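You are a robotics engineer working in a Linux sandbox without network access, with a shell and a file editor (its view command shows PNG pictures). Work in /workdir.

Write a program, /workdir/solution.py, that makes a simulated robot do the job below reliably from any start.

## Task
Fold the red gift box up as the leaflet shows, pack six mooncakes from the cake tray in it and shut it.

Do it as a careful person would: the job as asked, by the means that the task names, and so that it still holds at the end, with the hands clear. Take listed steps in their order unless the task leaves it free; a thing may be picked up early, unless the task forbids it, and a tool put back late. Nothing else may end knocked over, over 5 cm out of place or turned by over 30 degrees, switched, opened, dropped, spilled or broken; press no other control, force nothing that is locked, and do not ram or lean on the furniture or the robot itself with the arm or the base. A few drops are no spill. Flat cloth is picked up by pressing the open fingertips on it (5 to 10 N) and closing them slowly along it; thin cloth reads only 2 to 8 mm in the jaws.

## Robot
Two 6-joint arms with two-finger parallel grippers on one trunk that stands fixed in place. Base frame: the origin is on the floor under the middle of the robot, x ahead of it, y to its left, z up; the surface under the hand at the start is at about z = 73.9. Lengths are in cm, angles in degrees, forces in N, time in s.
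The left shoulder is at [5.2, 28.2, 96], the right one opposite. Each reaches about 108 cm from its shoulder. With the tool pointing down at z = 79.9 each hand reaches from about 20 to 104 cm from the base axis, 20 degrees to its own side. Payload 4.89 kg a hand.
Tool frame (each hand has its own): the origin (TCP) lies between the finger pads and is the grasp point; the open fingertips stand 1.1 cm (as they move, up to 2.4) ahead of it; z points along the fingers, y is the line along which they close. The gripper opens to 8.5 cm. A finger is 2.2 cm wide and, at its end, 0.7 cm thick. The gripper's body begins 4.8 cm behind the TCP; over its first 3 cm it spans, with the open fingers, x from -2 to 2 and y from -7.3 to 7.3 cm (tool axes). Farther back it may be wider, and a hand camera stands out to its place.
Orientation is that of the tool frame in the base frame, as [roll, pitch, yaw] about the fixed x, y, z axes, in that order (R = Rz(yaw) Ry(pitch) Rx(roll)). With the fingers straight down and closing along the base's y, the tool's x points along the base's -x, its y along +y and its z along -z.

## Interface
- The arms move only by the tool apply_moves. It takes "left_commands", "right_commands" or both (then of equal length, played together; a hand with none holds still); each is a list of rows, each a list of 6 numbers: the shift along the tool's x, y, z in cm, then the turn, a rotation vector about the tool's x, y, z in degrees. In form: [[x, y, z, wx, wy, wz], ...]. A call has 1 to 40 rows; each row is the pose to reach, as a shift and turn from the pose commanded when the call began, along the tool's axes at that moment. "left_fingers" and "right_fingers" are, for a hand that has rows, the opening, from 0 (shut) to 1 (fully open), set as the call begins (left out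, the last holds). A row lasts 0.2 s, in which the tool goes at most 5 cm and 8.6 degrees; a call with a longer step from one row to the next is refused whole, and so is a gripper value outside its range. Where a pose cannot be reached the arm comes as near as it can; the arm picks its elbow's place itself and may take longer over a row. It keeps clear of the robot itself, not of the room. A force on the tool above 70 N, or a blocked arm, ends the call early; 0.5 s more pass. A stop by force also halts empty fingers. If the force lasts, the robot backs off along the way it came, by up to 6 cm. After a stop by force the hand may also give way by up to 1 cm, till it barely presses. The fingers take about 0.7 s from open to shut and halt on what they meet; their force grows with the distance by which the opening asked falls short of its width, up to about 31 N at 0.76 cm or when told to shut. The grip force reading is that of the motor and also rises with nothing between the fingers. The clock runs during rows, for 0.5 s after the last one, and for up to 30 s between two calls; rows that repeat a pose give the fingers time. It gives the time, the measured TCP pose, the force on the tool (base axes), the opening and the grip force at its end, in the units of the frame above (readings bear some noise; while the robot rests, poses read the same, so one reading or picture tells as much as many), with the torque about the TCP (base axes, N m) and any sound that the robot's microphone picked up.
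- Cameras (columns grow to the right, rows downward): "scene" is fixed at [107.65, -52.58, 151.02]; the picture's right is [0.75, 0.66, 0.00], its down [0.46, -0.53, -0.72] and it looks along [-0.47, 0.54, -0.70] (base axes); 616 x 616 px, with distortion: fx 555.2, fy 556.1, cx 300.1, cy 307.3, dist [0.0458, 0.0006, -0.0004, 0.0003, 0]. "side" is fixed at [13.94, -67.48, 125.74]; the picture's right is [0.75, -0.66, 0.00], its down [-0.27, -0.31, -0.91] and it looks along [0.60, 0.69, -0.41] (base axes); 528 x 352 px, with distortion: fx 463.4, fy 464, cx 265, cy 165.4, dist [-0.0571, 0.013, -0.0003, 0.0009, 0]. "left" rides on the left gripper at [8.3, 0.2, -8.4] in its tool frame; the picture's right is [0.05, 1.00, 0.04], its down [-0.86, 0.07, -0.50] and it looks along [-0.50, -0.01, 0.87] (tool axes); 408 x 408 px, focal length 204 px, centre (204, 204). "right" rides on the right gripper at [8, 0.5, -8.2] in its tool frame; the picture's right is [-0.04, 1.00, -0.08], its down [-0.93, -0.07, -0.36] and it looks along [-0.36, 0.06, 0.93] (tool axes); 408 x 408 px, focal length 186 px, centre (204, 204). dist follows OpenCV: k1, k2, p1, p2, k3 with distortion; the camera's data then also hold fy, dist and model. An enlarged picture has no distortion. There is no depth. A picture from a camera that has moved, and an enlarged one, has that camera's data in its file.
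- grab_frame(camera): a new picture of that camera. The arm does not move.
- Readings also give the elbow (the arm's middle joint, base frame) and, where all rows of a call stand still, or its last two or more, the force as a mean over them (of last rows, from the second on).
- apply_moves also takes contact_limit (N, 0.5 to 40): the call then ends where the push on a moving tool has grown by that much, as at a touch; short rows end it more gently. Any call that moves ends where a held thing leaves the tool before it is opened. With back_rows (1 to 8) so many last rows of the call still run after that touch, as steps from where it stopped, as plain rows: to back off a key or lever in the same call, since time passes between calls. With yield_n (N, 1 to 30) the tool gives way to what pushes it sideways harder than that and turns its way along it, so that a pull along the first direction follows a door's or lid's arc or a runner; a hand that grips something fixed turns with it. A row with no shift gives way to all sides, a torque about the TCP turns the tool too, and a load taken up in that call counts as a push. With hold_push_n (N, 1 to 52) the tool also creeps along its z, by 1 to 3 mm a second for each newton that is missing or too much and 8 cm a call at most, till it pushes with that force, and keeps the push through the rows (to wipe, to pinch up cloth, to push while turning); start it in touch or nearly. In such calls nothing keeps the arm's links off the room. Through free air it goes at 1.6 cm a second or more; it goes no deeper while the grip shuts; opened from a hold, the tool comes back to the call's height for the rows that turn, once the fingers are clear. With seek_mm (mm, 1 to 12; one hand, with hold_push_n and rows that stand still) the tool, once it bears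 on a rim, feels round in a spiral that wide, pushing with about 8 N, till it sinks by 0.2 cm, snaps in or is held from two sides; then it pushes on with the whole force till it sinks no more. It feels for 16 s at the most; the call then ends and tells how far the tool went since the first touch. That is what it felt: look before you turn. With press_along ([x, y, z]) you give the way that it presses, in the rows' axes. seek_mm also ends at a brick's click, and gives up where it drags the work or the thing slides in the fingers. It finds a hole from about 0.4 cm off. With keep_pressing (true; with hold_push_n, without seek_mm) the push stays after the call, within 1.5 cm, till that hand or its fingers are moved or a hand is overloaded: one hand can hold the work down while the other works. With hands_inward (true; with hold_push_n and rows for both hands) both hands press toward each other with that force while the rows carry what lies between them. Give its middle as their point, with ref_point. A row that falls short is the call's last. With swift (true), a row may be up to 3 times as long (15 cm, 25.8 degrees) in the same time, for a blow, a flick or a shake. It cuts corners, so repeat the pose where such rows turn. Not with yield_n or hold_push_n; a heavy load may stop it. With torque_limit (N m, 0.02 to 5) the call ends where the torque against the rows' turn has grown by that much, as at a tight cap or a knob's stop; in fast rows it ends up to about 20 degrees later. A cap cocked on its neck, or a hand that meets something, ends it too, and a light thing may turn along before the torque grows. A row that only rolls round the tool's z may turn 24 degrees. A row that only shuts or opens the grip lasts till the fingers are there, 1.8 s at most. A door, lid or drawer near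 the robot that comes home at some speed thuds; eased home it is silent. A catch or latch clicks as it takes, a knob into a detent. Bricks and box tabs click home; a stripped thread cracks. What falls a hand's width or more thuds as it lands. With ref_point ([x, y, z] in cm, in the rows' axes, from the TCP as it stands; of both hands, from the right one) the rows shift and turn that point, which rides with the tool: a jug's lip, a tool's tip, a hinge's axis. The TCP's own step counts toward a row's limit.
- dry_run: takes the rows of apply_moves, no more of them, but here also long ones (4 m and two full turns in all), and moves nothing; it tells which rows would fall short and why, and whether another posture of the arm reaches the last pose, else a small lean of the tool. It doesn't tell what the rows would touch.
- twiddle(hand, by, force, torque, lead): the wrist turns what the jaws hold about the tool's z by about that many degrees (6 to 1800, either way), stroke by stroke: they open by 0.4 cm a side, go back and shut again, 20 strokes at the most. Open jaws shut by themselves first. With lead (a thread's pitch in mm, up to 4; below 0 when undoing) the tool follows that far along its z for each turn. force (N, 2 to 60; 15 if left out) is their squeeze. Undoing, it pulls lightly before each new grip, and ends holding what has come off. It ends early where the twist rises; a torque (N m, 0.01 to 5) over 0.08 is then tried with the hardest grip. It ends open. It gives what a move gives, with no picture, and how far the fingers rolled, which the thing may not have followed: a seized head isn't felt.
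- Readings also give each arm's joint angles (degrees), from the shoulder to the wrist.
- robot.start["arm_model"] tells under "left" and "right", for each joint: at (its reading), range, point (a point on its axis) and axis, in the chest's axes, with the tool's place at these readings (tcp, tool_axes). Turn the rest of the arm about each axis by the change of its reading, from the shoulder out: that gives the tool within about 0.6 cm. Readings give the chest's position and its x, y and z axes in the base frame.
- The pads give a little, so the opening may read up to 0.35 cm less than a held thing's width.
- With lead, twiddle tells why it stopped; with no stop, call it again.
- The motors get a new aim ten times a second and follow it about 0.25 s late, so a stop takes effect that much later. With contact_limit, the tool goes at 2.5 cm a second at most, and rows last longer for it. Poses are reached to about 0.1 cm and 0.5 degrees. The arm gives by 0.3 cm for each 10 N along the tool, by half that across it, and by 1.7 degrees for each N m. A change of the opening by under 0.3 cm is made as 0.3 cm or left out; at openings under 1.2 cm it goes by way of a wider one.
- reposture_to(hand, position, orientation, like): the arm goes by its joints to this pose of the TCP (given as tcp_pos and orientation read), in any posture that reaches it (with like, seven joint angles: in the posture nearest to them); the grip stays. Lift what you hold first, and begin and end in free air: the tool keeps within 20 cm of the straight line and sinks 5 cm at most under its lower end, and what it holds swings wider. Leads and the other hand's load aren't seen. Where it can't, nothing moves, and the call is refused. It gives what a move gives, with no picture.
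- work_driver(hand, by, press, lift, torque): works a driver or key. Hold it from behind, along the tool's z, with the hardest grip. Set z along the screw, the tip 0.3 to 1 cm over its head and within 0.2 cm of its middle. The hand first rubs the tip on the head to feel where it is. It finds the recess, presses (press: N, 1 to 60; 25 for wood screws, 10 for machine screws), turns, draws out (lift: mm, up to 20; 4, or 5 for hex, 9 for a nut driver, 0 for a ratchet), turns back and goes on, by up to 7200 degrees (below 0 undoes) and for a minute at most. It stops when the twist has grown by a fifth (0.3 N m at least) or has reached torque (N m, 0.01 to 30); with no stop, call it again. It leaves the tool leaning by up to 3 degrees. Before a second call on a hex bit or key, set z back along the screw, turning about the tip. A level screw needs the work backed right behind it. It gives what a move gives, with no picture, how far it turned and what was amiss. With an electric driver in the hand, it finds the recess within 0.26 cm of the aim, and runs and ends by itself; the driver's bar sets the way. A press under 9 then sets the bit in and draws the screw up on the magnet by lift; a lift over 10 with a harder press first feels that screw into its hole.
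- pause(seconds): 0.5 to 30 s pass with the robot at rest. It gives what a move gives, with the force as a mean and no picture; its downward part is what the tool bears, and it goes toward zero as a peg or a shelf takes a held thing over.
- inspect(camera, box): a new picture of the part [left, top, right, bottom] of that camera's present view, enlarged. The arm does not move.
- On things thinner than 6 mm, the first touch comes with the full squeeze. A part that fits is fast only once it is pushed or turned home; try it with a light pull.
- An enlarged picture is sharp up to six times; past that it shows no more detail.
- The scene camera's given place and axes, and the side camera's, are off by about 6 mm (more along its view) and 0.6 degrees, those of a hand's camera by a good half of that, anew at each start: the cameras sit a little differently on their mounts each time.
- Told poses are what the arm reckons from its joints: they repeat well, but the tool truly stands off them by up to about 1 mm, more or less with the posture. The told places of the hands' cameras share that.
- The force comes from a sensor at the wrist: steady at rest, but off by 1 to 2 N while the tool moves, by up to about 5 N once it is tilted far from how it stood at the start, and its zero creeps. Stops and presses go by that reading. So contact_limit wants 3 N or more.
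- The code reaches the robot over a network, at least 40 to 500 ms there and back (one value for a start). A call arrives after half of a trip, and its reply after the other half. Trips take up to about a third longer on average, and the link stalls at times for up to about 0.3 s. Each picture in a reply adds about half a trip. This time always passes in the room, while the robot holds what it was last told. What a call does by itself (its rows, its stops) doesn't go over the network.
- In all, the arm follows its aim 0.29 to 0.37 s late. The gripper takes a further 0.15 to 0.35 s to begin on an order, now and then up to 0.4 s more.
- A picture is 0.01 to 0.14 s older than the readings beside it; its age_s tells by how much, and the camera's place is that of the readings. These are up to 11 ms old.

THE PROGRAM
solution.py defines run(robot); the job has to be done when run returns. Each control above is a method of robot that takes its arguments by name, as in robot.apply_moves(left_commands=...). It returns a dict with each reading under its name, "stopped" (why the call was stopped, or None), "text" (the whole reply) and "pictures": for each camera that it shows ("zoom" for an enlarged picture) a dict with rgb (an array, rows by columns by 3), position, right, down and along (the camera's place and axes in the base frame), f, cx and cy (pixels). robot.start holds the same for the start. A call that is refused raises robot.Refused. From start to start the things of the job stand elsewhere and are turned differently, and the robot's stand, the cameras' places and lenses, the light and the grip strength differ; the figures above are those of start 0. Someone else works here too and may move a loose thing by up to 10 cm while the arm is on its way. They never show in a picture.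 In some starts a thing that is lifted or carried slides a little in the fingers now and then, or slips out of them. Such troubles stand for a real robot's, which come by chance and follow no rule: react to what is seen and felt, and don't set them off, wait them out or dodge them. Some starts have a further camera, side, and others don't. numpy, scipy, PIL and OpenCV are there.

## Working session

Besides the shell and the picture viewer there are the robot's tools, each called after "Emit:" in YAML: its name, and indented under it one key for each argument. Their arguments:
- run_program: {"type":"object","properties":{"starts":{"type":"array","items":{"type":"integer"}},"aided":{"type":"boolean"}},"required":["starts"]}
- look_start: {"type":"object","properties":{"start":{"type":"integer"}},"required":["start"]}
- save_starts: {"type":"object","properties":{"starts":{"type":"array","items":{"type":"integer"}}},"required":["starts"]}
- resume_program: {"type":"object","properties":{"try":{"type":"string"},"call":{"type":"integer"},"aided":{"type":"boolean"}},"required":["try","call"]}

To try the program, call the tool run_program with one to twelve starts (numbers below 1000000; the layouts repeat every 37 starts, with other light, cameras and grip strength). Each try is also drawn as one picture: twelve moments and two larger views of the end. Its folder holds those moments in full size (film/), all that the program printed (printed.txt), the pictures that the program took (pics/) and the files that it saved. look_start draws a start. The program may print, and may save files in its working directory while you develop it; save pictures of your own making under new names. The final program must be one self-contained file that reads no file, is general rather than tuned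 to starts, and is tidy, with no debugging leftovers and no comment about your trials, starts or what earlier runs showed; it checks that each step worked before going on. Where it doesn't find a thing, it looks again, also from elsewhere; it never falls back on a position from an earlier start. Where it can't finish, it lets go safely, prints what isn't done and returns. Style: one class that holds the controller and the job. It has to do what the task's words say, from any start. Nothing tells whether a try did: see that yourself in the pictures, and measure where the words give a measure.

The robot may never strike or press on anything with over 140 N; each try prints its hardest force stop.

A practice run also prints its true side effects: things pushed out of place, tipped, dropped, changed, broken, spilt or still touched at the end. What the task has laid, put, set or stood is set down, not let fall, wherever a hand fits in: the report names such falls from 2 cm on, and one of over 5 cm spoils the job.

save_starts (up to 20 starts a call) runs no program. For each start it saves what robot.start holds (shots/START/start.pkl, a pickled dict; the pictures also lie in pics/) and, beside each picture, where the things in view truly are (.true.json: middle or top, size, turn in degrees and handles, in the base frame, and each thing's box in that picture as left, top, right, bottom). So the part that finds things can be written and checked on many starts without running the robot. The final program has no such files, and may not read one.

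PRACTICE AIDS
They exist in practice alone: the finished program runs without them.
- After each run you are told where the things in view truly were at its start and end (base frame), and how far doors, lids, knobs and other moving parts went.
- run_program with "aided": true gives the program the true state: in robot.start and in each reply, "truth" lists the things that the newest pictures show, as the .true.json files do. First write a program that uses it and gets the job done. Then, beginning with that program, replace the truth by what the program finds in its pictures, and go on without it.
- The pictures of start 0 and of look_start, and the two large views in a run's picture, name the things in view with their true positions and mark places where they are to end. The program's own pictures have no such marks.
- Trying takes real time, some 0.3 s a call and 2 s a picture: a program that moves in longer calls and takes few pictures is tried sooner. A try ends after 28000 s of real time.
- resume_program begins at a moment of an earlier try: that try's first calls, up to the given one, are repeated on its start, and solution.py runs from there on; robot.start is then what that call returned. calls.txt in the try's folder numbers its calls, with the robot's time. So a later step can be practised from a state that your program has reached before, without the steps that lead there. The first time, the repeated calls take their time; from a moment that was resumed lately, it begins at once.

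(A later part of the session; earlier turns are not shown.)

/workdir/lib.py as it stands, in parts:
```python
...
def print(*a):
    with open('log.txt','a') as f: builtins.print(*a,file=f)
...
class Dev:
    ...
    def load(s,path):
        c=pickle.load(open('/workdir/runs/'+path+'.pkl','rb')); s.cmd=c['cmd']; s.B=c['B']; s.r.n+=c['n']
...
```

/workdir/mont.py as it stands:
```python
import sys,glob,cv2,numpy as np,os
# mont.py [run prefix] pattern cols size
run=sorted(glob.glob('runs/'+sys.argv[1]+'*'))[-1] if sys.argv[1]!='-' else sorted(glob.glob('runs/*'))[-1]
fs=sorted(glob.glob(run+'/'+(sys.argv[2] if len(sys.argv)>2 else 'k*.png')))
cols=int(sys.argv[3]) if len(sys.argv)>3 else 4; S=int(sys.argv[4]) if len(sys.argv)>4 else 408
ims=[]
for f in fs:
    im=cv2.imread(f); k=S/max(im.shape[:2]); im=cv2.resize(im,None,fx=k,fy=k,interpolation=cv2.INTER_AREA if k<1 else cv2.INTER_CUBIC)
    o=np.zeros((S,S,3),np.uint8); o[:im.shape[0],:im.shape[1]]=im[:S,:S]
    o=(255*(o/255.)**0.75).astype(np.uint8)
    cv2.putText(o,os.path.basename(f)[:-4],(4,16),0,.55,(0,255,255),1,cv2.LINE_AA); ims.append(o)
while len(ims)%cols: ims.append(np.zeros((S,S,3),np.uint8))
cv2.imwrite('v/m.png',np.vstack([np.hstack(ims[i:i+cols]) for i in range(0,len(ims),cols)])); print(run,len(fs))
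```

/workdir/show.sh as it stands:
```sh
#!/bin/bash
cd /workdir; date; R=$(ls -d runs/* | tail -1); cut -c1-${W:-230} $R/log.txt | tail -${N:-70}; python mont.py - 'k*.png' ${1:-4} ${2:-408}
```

Emit:
resume_program:
  try: "021_start0"
  call: 123
  aided: true

```text
start 0: the program ran to its end; ended at 387 s after 84 calls; force stops 0; side effects: none; picture: runs/024_start0/film.png
truly, at the start (base frame, cm): red gift box middle [67.4, 15.2, 74.0], turned 3.0 degrees; mooncake middle [66.9, -23.0, 75.7], turned -58.0 degrees; red gift box inside top [67.4, 15.3, 74.1], turned 3.0 degrees; mooncake middle [73.3, -24.4, 75.7], turned -155.0 degrees; mooncake middle [62.5, -12.3, 75.7], turned 74.0 degrees; mooncake middle [60.5, -21.4, 75.7], turned 23.0 degrees; mooncake middle [75.4, -16.6, 75.7], turned -60.0 degrees; mooncake middle [69.0, -15.6, 75.7], turned 54.0 degrees; red gift box back wall middle [67.0, 25.0, 74.0], turned to -0.0 degrees (shut 90.0, open 0.0); red gift box right back ear middle [79.1, 25.5, 74.0], turned to 0.0 degrees (shut 90.0, open 0.0); red gift box lid middle [66.5, 34.4, 74.0], turned to 0.0 degrees (shut 90.0, open 0.0); red gift box right lid wing middle [77.7, 35.3, 74.0], turned to 0.0 degrees (shut 90.0, open 0.0); red gift box right side middle [79.6, 15.8, 74.0], turned to 0.0 degrees (shut 90.0, open 0.0); gift box leaflet middle [95.3, 24.3, 87.2], turned -89.0 degrees; red gift box left back ear middle [54.8, 24.4, 74.0], turned to 0.0 degrees (shut 90.0, open 0.0); red gift box left lid wing middle [55.3, 34.3, 74.0], turned to 0.0 degrees (shut 90.0, open 0.0)
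truly, at the end (base frame, cm): red gift box middle [68.4, 5.4, 74.0], turned 3.0 degrees; mooncake middle [62.5, 8.0, 75.5], turned -42.0 degrees; red gift box inside top [68.4, 5.5, 74.1], turned 3.0 degrees; mooncake middle [68.2, 8.2, 75.5], turned -139.0 degrees; mooncake middle [74.0, 8.7, 75.5], turned 91.0 degrees; mooncake middle [62.9, 2.3, 75.5], turned 39.0 degrees; mooncake middle [68.6, 2.6, 75.5], turned -44.0 degrees; mooncake middle [74.3, 3.0, 75.5], turned 70.0 degrees; red gift box wall top middle [68.8, -1.6, 79.3], turned to 87.2 degrees (shut 90.0, open 0.0); red gift box lid middle [68.4, 5.8, 79.3], turned to 90.9 degrees (shut 90.0, open 0.0); red gift box front wall middle [68.8, -1.9, 76.7], turned to 89.5 degrees (shut 90.0, open 0.0); red gift box inner wall middle [68.7, -1.3, 76.7], turned to 92.0 degrees (shut 90.0, open 0.0); red gift box lid flap middle [68.7, -1.1, 77.1], turned to 89.1 degrees (shut 90.0, open 0.0); cake tray middle [68.2, -18.2, 74.5], turned -103.0 degrees; red gift box back wall middle [68.0, 12.6, 76.6], turned to 89.0 degrees (shut 90.0, open 0.0); red gift box left lid wing middle [59.2, 5.0, 77.2], turned to 91.2 degrees (shut 90.0, open 0.0)
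truly, parts that move: red gift box back wall turns from 90 (shut) to 0 (open) degrees: -0 at the start, -0.1 to 90.5 on the way, 89 at the end; red gift box right back ear turns from 90 (shut) to 0 (open) degrees: 0 at the start, 0 to 91.6 on the way, 91.6 at the end; red gift box lid turns from 90 (shut) to 0 (open) degrees: 0 at the start, -0.3 to 90.9 on the way, 90.9 at the end; red gift box right lid wing turns from 90 (shut) to 0 (open) degrees: 0 at the start, 0 to 172 on the way, 91 at the end; red gift box right side turns from 90 (shut) to 0 (open) degrees: 0 at the start, 0 to 89.7 on the way, 89.1 at the end; red gift box left back ear turns from 90 (shut) to 0 (open) degrees: 0 at the start, 0 to 91.6 on the way, 91.6 at the end; red gift box left lid wing turns from 90 (shut) to 0 (open) degrees: 0 at the start, 0 to 172 on the way, 91.2 at the end; red gift box wall top turns from 90 (shut) to 0 (open) degrees: 86.1 at the start, 86.1 to 87.2 on the way, 87.2 at the end
```

```bash
cd /workdir && N=70 ./show.sh 3 500 | sed -E 's/box \[/[/; s/(fw|iw|wt|[lr]fe)=[0-9]+ ?//g' | grep -v '^hold\|^push\|^arc'
```

```text
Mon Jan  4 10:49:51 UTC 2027
grip l [ 0.09 28.83  5.49] F[-2.5 -1.4  0.2] w2.99 r [ 0.03 -6.97  2.43] F[-0.3  0.2 -0.1] w0.65 [68.4, 5.5, 74.0] 3.0 0 ls=89 lf=65 rs=89 
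pinch l [ 0.04 27.06  1.88] F[-0.9 -3.   0.3] w0.2 r [ 0.03 -6.93  2.43] F[-0.6  1.  -0.4] w0.65 [68.4, 5.5, 74.0] 3.0 0 ls=89 lf=65 rs=89 
lift l [-0.03  5.31 20.91] F[0.1 1.6 0.6] w0.2 r [ 0.02 -6.96  2.47] F[-0.6 -0.7  2. ] w0.65 [68.4, 5.5, 74.1] 3.0 0 ls=89 l=9 lf=1 rs=89 
down l [ 0.07 23.58 11.59] F[-0.5 -0.8  0.3] w0.2 r [-0.02 -6.97  2.46] F[-1.   0.6  0.3] w0.65 [68.3, 5.5, 74.1] 3.0 0 ls=89 lf=62 rs=89 
rel l [ 0.02 23.43 16.52] F[ 0.1  0.3 -0.3] w5.03 r [ 0.01 -6.98  2.42] F[-0.2  0.1 -0.1] w0.65 [68.4, 5.4, 74.0] 3.0 0 ls=89 lf=39 rs=89 
rel l [ 0.02 23.43 16.52] F[ 0.1  0.3 -0.3] w5.03 r [ 0.01 -6.98  2.42] F[-0.2  0.1 -0.1] w0.65 [68.4, 5.4, 74.0] 3.0 0 ls=89 lf=39 rlw=91 rs=89 
under l [ 0.11 26.32  5.22] F[-1.6 -1.9  1.2] w0.0 r [ 0.01 -6.97  2.42] F[-0.4  0.2 -0.1] w0.65 [68.4, 5.5, 74.0] 3.0 0 ls=89 lf=39 rlw=91 rs=89 
CHECKPOINT back 135
locate (68.4+5.41j) 3.3 [68.4, 5.4, 74.0] 3.0 0 llw=91 lf=39 rlw=91 rs=89 
lift [-0.71, -0.29, -0.93] 3.8
lift [-0.45, -0.26, -1.05] 4.4
lift [-0.79, -0.28, -0.74] 2.8
lift [-0.88, -0.34, -0.98] 3.8
lift [-0.66, -0.25, -0.86] 4.1
lift [-0.97, -0.12, -0.73] 4.6
locate (68.41+5.39j) 3.1 [68.4, 5.4, 74.0] 3.0 0 llw=91 lf=39 rlw=91 
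CHECKPOINT pack 182
brace l [ 0.1  26.33  5.23] F[-1.6 -2.8  0.5] w0.0 r [ 0.05 -8.24  3.2 ] F[-0.2 -0.5  0.9] w0.0 [68.4, 5.4, 74.0] 3.0 0 ls=89 lf=39 rlw=91 rs=89 
up l [-0.02  8.17 16.26] F[-2.4 -1.4  0.1] w0.0 r [ 0.04 -8.25  3.2 ] F[-0.1 -0.7  1. ] w0.0 [68.4, 5.4, 74.0] 3.0 0 llw=91 l=7 lf=39 rlw=91 rs=89 
low l [-0.    8.24  9.28] F[-2.3 -1.3  0.9] w0.0 r [ 0.04 -8.25  3.21] F[-0.1 -0.5  0.9] w0.0 [68.4, 5.4, 74.0] 3.0 0 bw=87 llw=91 l=6 lf=39 rlw=91 
15 l [0.02 6.89 9.67] F[-2.2 -0.1  0.1] w0.0 r [ 0.04 -8.26  3.19] F[ 0.  -1.2  1.1] w0.0 [68.4, 5.4, 74.0] 3.0 0 bw=90 llw=91 l=14 lf=39 rlw=91 
30 l [0.03 5.31 9.8 ] F[-2.7 -0.3  1. ] w0.0 r [ 0.04 -8.27  3.19] F[ 0.1 -1.6  0.9] w0.0 [68.4, 5.4, 74.0] 3.0 0 bw=90 llw=91 l=28 lf=39 rlw=91 
40 l [-0.03  4.19  9.51] F[-1.5 -0.3  0.3] w0.0 r [ 0.04 -8.27  3.19] F[ 0.  -1.7  1.1] w0.0 [68.4, 5.4, 74.0] 3.0 0 bw=90 llw=91 l=39 lf=39 rlw=91 
50 l [-0.04  2.89  9.21] F[-1.8 -0.2  1. ] w0.0 r [ 0.04 -8.27  3.2 ] F[-0.2 -2.   1. ] w0.0 [68.4, 5.4, 74.0] 3.0 0 bw=90 llw=91 l=49 lf=39 rlw=91 
away l [-0.05  2.85  9.19] F[-1.7 -0.7  0.9] w0.0 r [  0.   -12.88  11.35] F[-0.3  0.   0.9] w0.0 [68.4, 5.4, 74.0] 3.0 0 bw=90 lbe=92 llw=91 l=49 lf=39 rbe=92 rlw=91 
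62 l [-0.06  1.18  8.79] F[-1.9 -1.1  0.7] w0.0 r [ -0.01 -12.89  11.41] F[-0.3 -0.4  0.7] w0.0 [68.4, 5.4, 74.0] 3.0 0 bw=90 lbe=92 llw=91 l=61 lf=39 rbe=92 rlw=91 
tuck l [-0.06  1.19  8.84] F[-3.5  0.   3. ] w0.0 r [ 0.   -5.96  8.05] F[ 0.7 -2.8  1.1] w0.0 [68.4, 5.4, 74.0] 3.0 0 bw=87 llw=91 l=65 lf=112 rlw=91 
in l [ 0.01 -0.36  7.64] F[-2.7 -0.3  2.6] w0.0 r [-0.01 -7.15  5.75] F[ 0.4 -1.8  1.2] w0.0 [68.4, 5.4, 74.0] 3.0 0 bw=90 llw=91 l=76 lf=104 rlw=91 
away l [ 0.01 -0.4   7.61] F[-2.9 -1.4  1.8] w0.0 r [  0.01 -13.85   7.37] F[-0.4  0.   1. ] w0.0 [68.4, 5.4, 74.0] 3.0 0 bw=90 llw=91 l=76 lf=98 rlw=91 
84 l [-0.05 -0.7   6.72] F[-1.2 -1.5  1.5] w0.0 r [  0.03 -13.88   7.38] F[-0.4  0.1  1.1] w0.0 [68.4, 5.4, 74.0] 3.0 0 bw=90 llw=91 l=84 lf=95 rlw=91 
90 l [-0.05 -0.87  6.04] F[-2.2 -1.6  1.2] w0.0 r [  0.03 -13.88   7.37] F[-0.4  0.1  1. ] w0.0 [68.4, 5.4, 74.0] 3.0 0 bw=90 llw=91 l=89 lf=91 rlw=91 
rel l [-0.04 -0.88 13.04] F[-2.1 -2.7 -0.4] w0.0 r [  0.03 -13.88   7.37] F[-0.4  0.1  1. ] w0.0 [68.4, 5.4, 74.0] 3.0 0 bw=89 llw=91 l=91 lf=89 
locate (68.4+5.4j) 3.1 [68.4, 5.4, 74.0] 3.0 0 bw=89 llw=91 l=91 lf=89 
runs/024_start0 6
```

View /workdir/v/m.png

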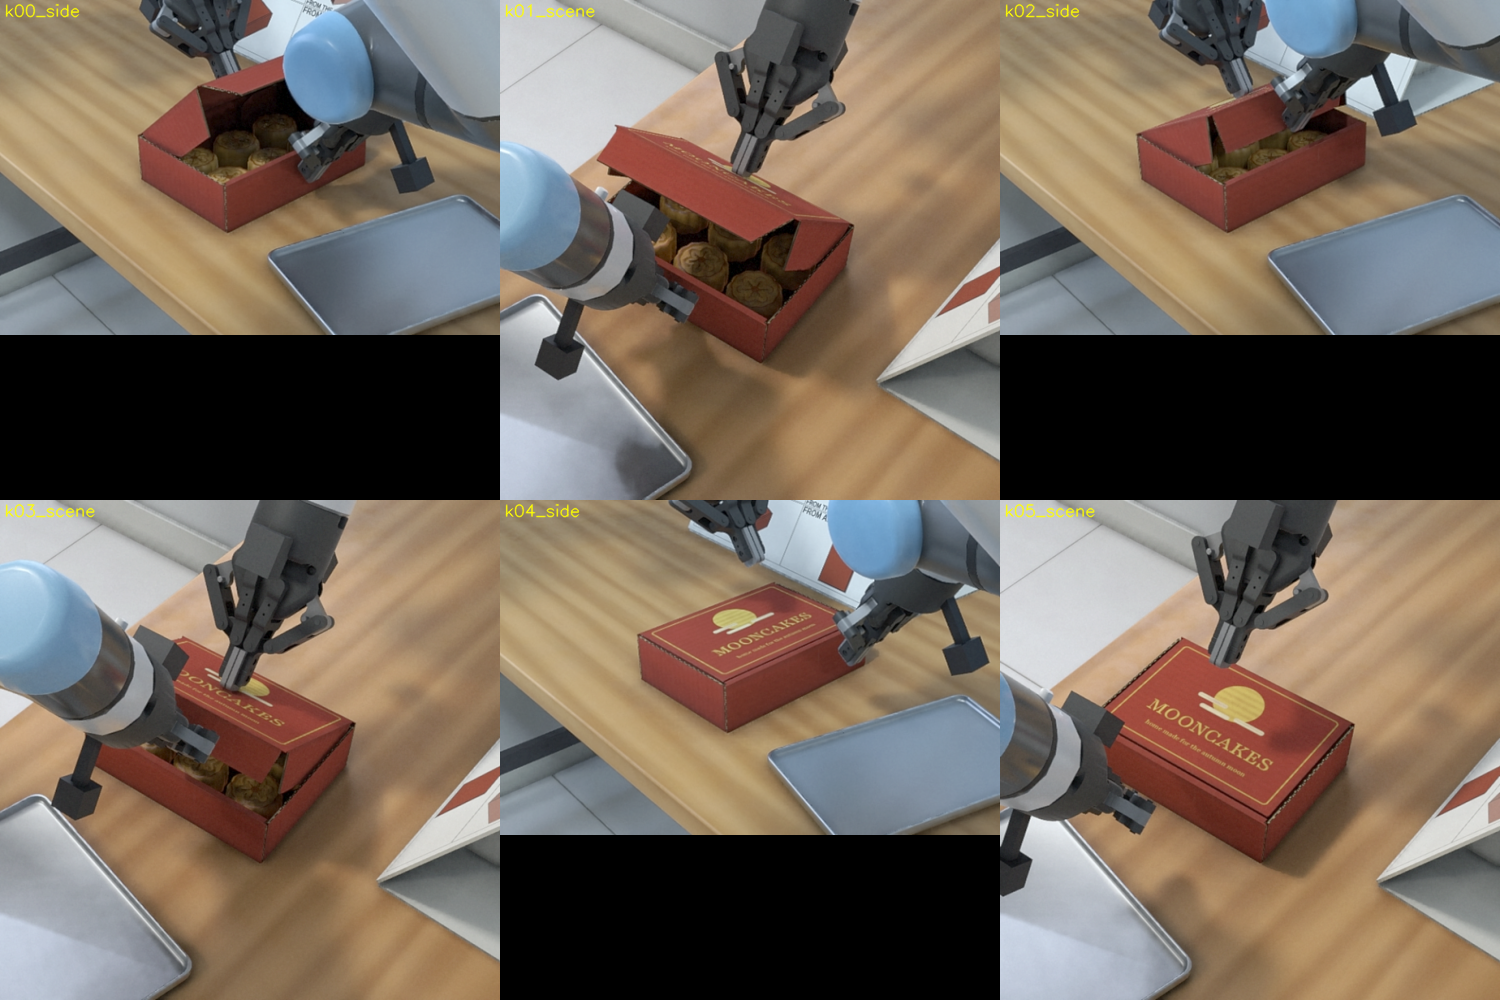

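View /workdir/v/top.png

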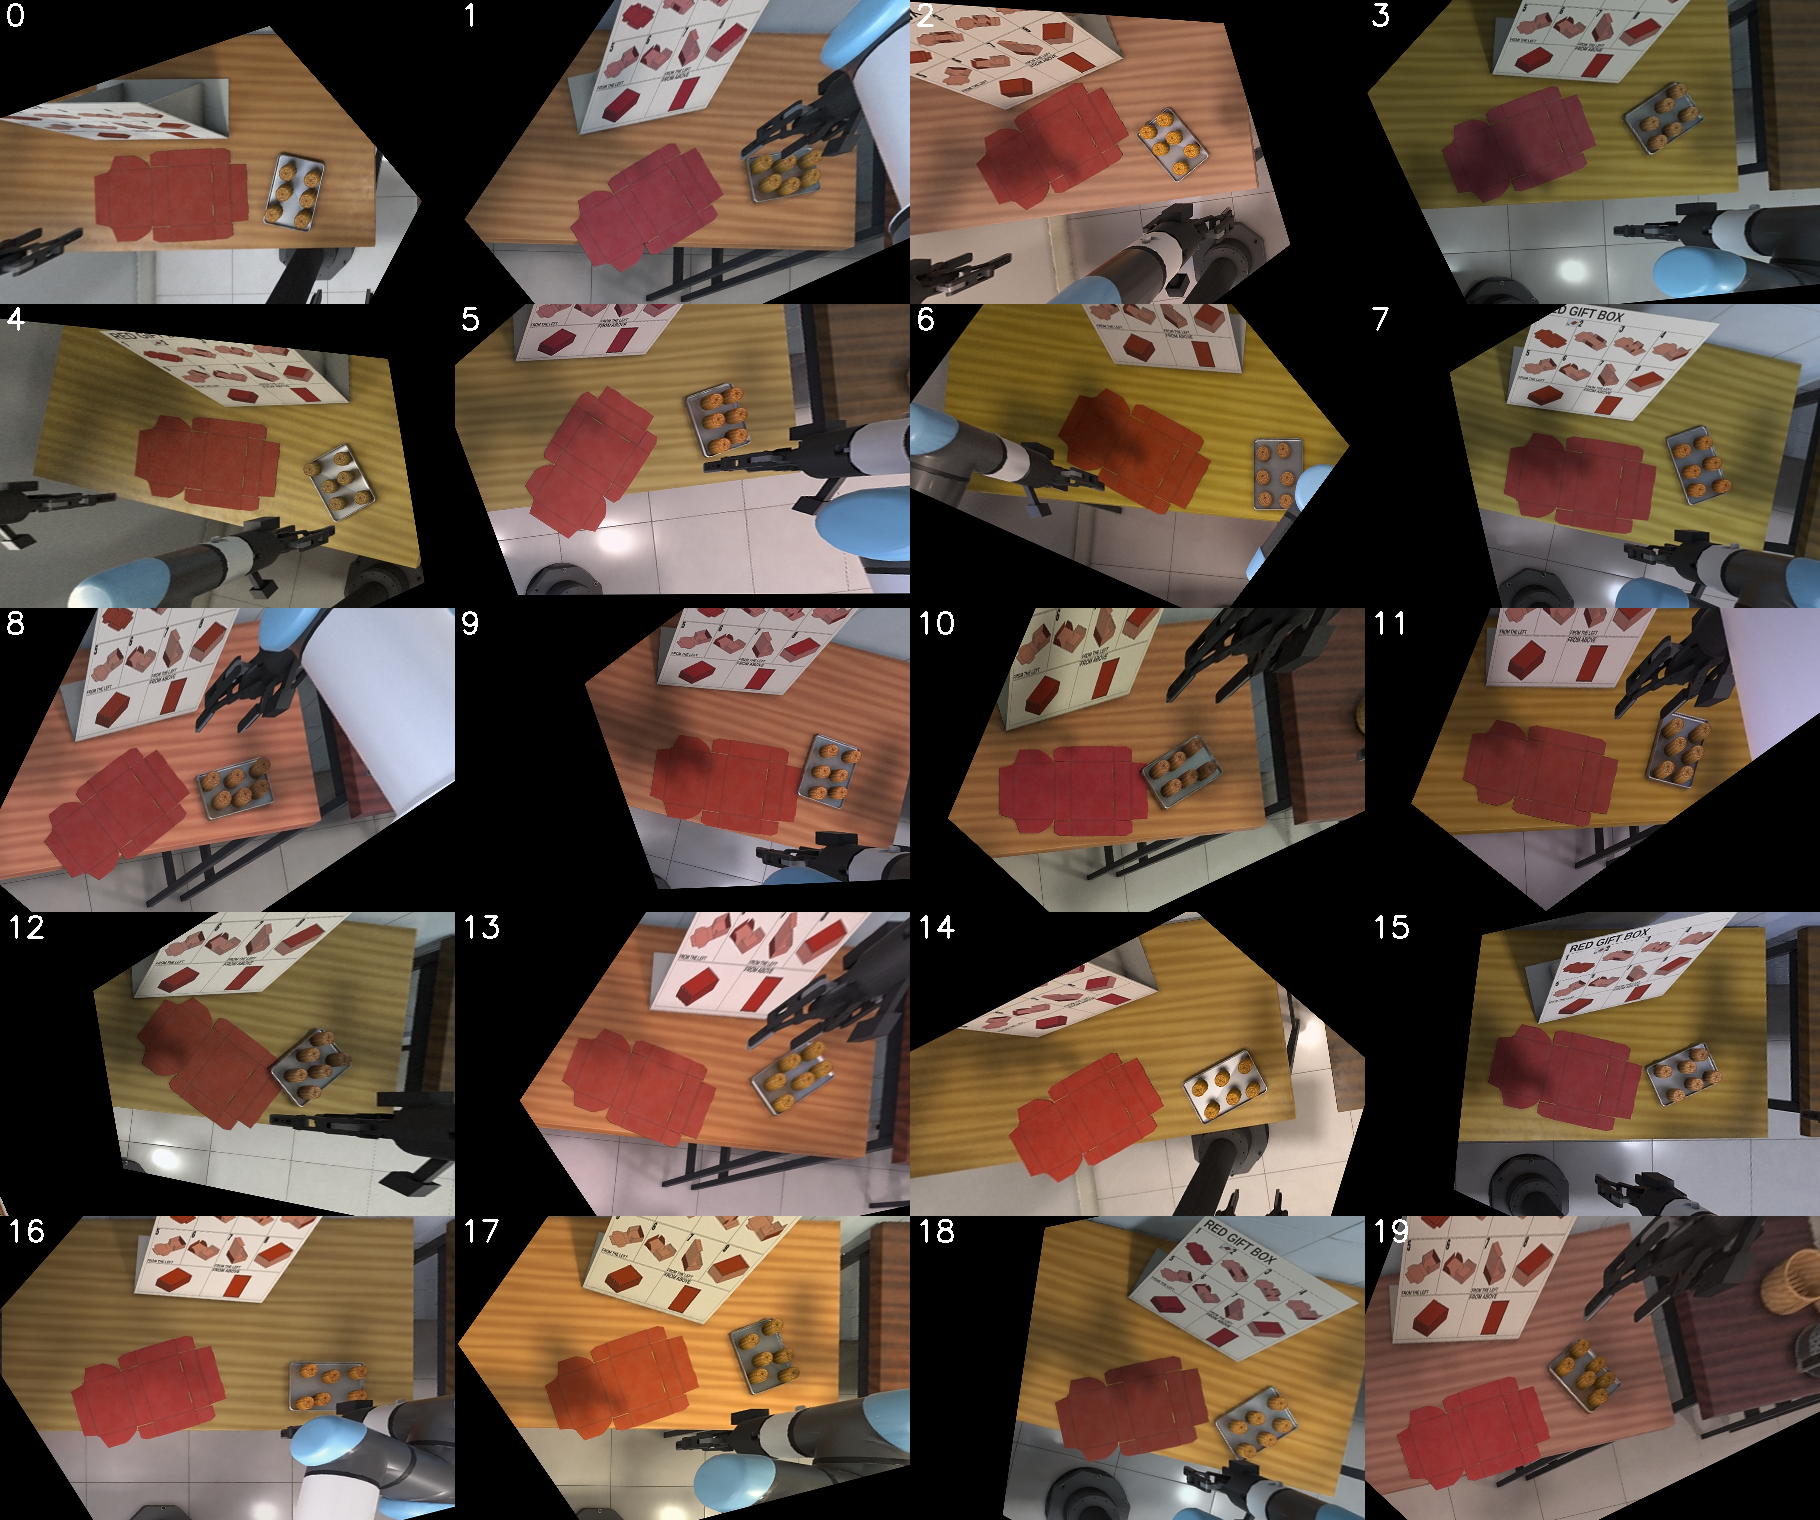

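```bash
cd /workdir && mkdir -p old && cp e*.py lib.py old/ && python - <<'E'
import json,glob,pickle,numpy as np
for i in range(20):
    T={}
    for f in glob.glob(f'shots/{i}/pics/*.true.json'):
        for t in json.load(open(f))['things']: T[t['name']]=t
    s=pickle.load(open(f'shots/{i}/start.pkl','rb'))
    b=T['red gift box'];l=T.get('gift box leaflet',{});tr=T.get('cake tray',{})
    r=lambda v:[round(x) for x in v] if v else None
    print(i,'box',r(b['centre'][:2]),b['yaw'],'leaf',r(l.get('centre',[])[:2]),l.get('yaw'),'tray',r(tr.get('centre',[])[:2]),tr.get('yaw'),'L',r(s['left_tcp_pos']),'R',r(s['right_tcp_pos']),'cam',r(s['pictures']['scene']['position']),'side' in s['pictures'])
print(l,tr)
print(s['arm_model']['left'])
E
```

```text
Traceback (most recent call last):
  File "<stdin>", line 9, in <module>
  File "<stdin>", line 8, in <lambda>
ValueError: The truth value of an array with more than one element is ambiguous. Use a.any() or a.all()
```

```bash
cd /workdir && cat > layouts.py <<'E'
import json,glob,pickle,numpy as np
def truth(i):
    T={};cakes=[]
    for f in glob.glob(f'/workdir/shots/{i}/pics/*.true.json'):
        for t in json.load(open(f))['things']:
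            T[t['name']]=t
            if t['name']=='mooncake' and t['centre'] not in [c['centre'] for c in cakes]: cakes.append(t)
    T['cakes']=cakes
    return T
def start(i): return pickle.load(open(f'/workdir/shots/{i}/start.pkl','rb'))
E
python - <<'E'
from layouts import *
for i in range(20):
    T=truth(i); s=start(i)
    b=T['red gift box'];l=T.get('gift box leaflet',{});tr=T.get('cake tray',{})
    r=lambda v:[round(x) for x in v]
    print(i,'box',r(b['centre'][:2]),b['yaw'],'leaf',r(l.get('centre',[])[:2]),l.get('yaw'),'tray',r(tr.get('centre',[])[:2]),tr.get('yaw'),'L',r(s['left_tcp_pos']),'R',r(s['right_tcp_pos']),'cam',r(s['pictures']['scene']['position']),'side' in s['pictures'])
print(l,tr)
print(s['arm_model']['left'])
E
```

```text
0 box [67, 15] 3.0 leaf [95, 24] -89.0 tray [] None L [71, 25, 97] R [66, -42, 107] cam [108, -53, 151] True
1 box [64, 12] 30.0 leaf [] None tray [] None L [54, 14, 102] R [57, -45, 107] cam [1, 92, 161] True
2 box [84, 28] 30.0 leaf [] None tray [82, -7] -49.0 L [59, 22, 98] R [71, -31, 102] cam [92, -54, 151] True
3 box [84, 23] 21.0 leaf [] None tray [] None L [54, 15, 99] R [61, -37, 104] cam [55, 76, 155] True
4 box [76, 11] -7.0 leaf [] None tray [] None L [69, 18, 97] R [64, -46, 106] cam [83, -103, 170] True
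5 box [80, 33] 56.0 leaf [] None tray [88, -5] 108.0 L [69, 27, 102] R [69, -21, 99] cam [62, 93, 151] True
6 box [79, 2] -28.0 leaf [] None tray [] None L [63, 3, 99] R [52, -58, 103] cam [41, -60, 169] True
7 box [71, 2] -8.0 leaf [] None tray [] None L [56, 6, 102] R [50, -43, 104] cam [67, 51, 160] True
8 box [67, 36] 38.0 leaf [] None tray [72, 2] -164.0 L [56, 37, 106] R [55, -12, 98] cam [-12, 94, 164] True
9 box [71, -17] -10.0 leaf [] None tray [] None L [56, -4, 104] R [43, -55, 102] cam [66, 40, 154] True
10 box [70, 21] 1.0 leaf [] None tray [] None L [65, 22, 102] R [57, -18, 100] cam [19, 66, 137] True
11 box [75, 16] -12.0 leaf [] None tray [] None L [67, 18, 103] R [52, -38, 101] cam [21, 63, 145] True
12 box [76, 7] -37.0 leaf [] None tray [78, -20] -140.0 L [64, 19, 98] R [62, -30, 99] cam [69, 75, 134] True
13 box [71, 13] -22.0 leaf [] None tray [] None L [64, 8, 99] R [66, -45, 104] cam [25, 66, 138] True
14 box [66, 16] 30.0 leaf [] None tray [74, -24] 28.0 L [61, 18, 102] R [63, -41, 98] cam [119, -53, 150] True
15 box [75, 8] -12.0 leaf [] None tray [77, -24] 25.0 L [54, 15, 101] R [68, -38, 97] cam [81, 57, 161] True
16 box [74, 26] 17.0 leaf [] None tray [74, -26] -1.0 L [56, 7, 106] R [52, -37, 107] cam [50, 64, 171] True
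17 box [77, 19] 19.0 leaf [] None tray [84, -22] -70.0 L [52, 21, 101] R [62, -36, 102] cam [46, 69, 155] True
18 box [69, 1] 12.0 leaf [] None tray [] None L [56, 1, 100] R [51, -58, 107] cam [79, 49, 167] True
19 box [61, 38] 19.0 leaf [] None tray [] None L [60, 39, 107] R [55, -9, 104] cam [15, 85, 142] True
{} {}
{'at': [-10.76, 4.79, 0.0, 95.25, 100.06, 90.0, -10.74], 'range': [[-170.0, 170.0], [-95.0, 112.0], [0.0, 0.0], [2.0, 164.0], [-66.0, 273.0], [-170.0, 170.0], [-175.0, 175.0]], 'point': [[6.0, 42.0, 0.0], [8.58, 28.44, 0.0], [8.58, 28.44, 0.0], [9.62, 41.98, 42.35], [47.54, 49.18, 35.52], [49.91, 36.71, 35.52], [59.74, 38.57, 25.52]], 'axis': [[0.0, 0.0, -1.0], [-0.1867, 0.9824, 0.0], [0.0, 0.0, 0.0], [-0.1867, 0.9824, 0.0], [0.1867, -0.9824, 0.0], [0.9824, 0.1867, 0.0003], [-0.0003, -0.0001, 1.0]], 'slides': [False, False, False, False, False, False, False], 'tcp': [59.74, 38.58, 11.32], 'tool_axes': [[-1.0, -0.0004, -0.0003], [-0.0004, 1.0, 0.0001], [0.0003, 0.0001, -1.0]]}
```

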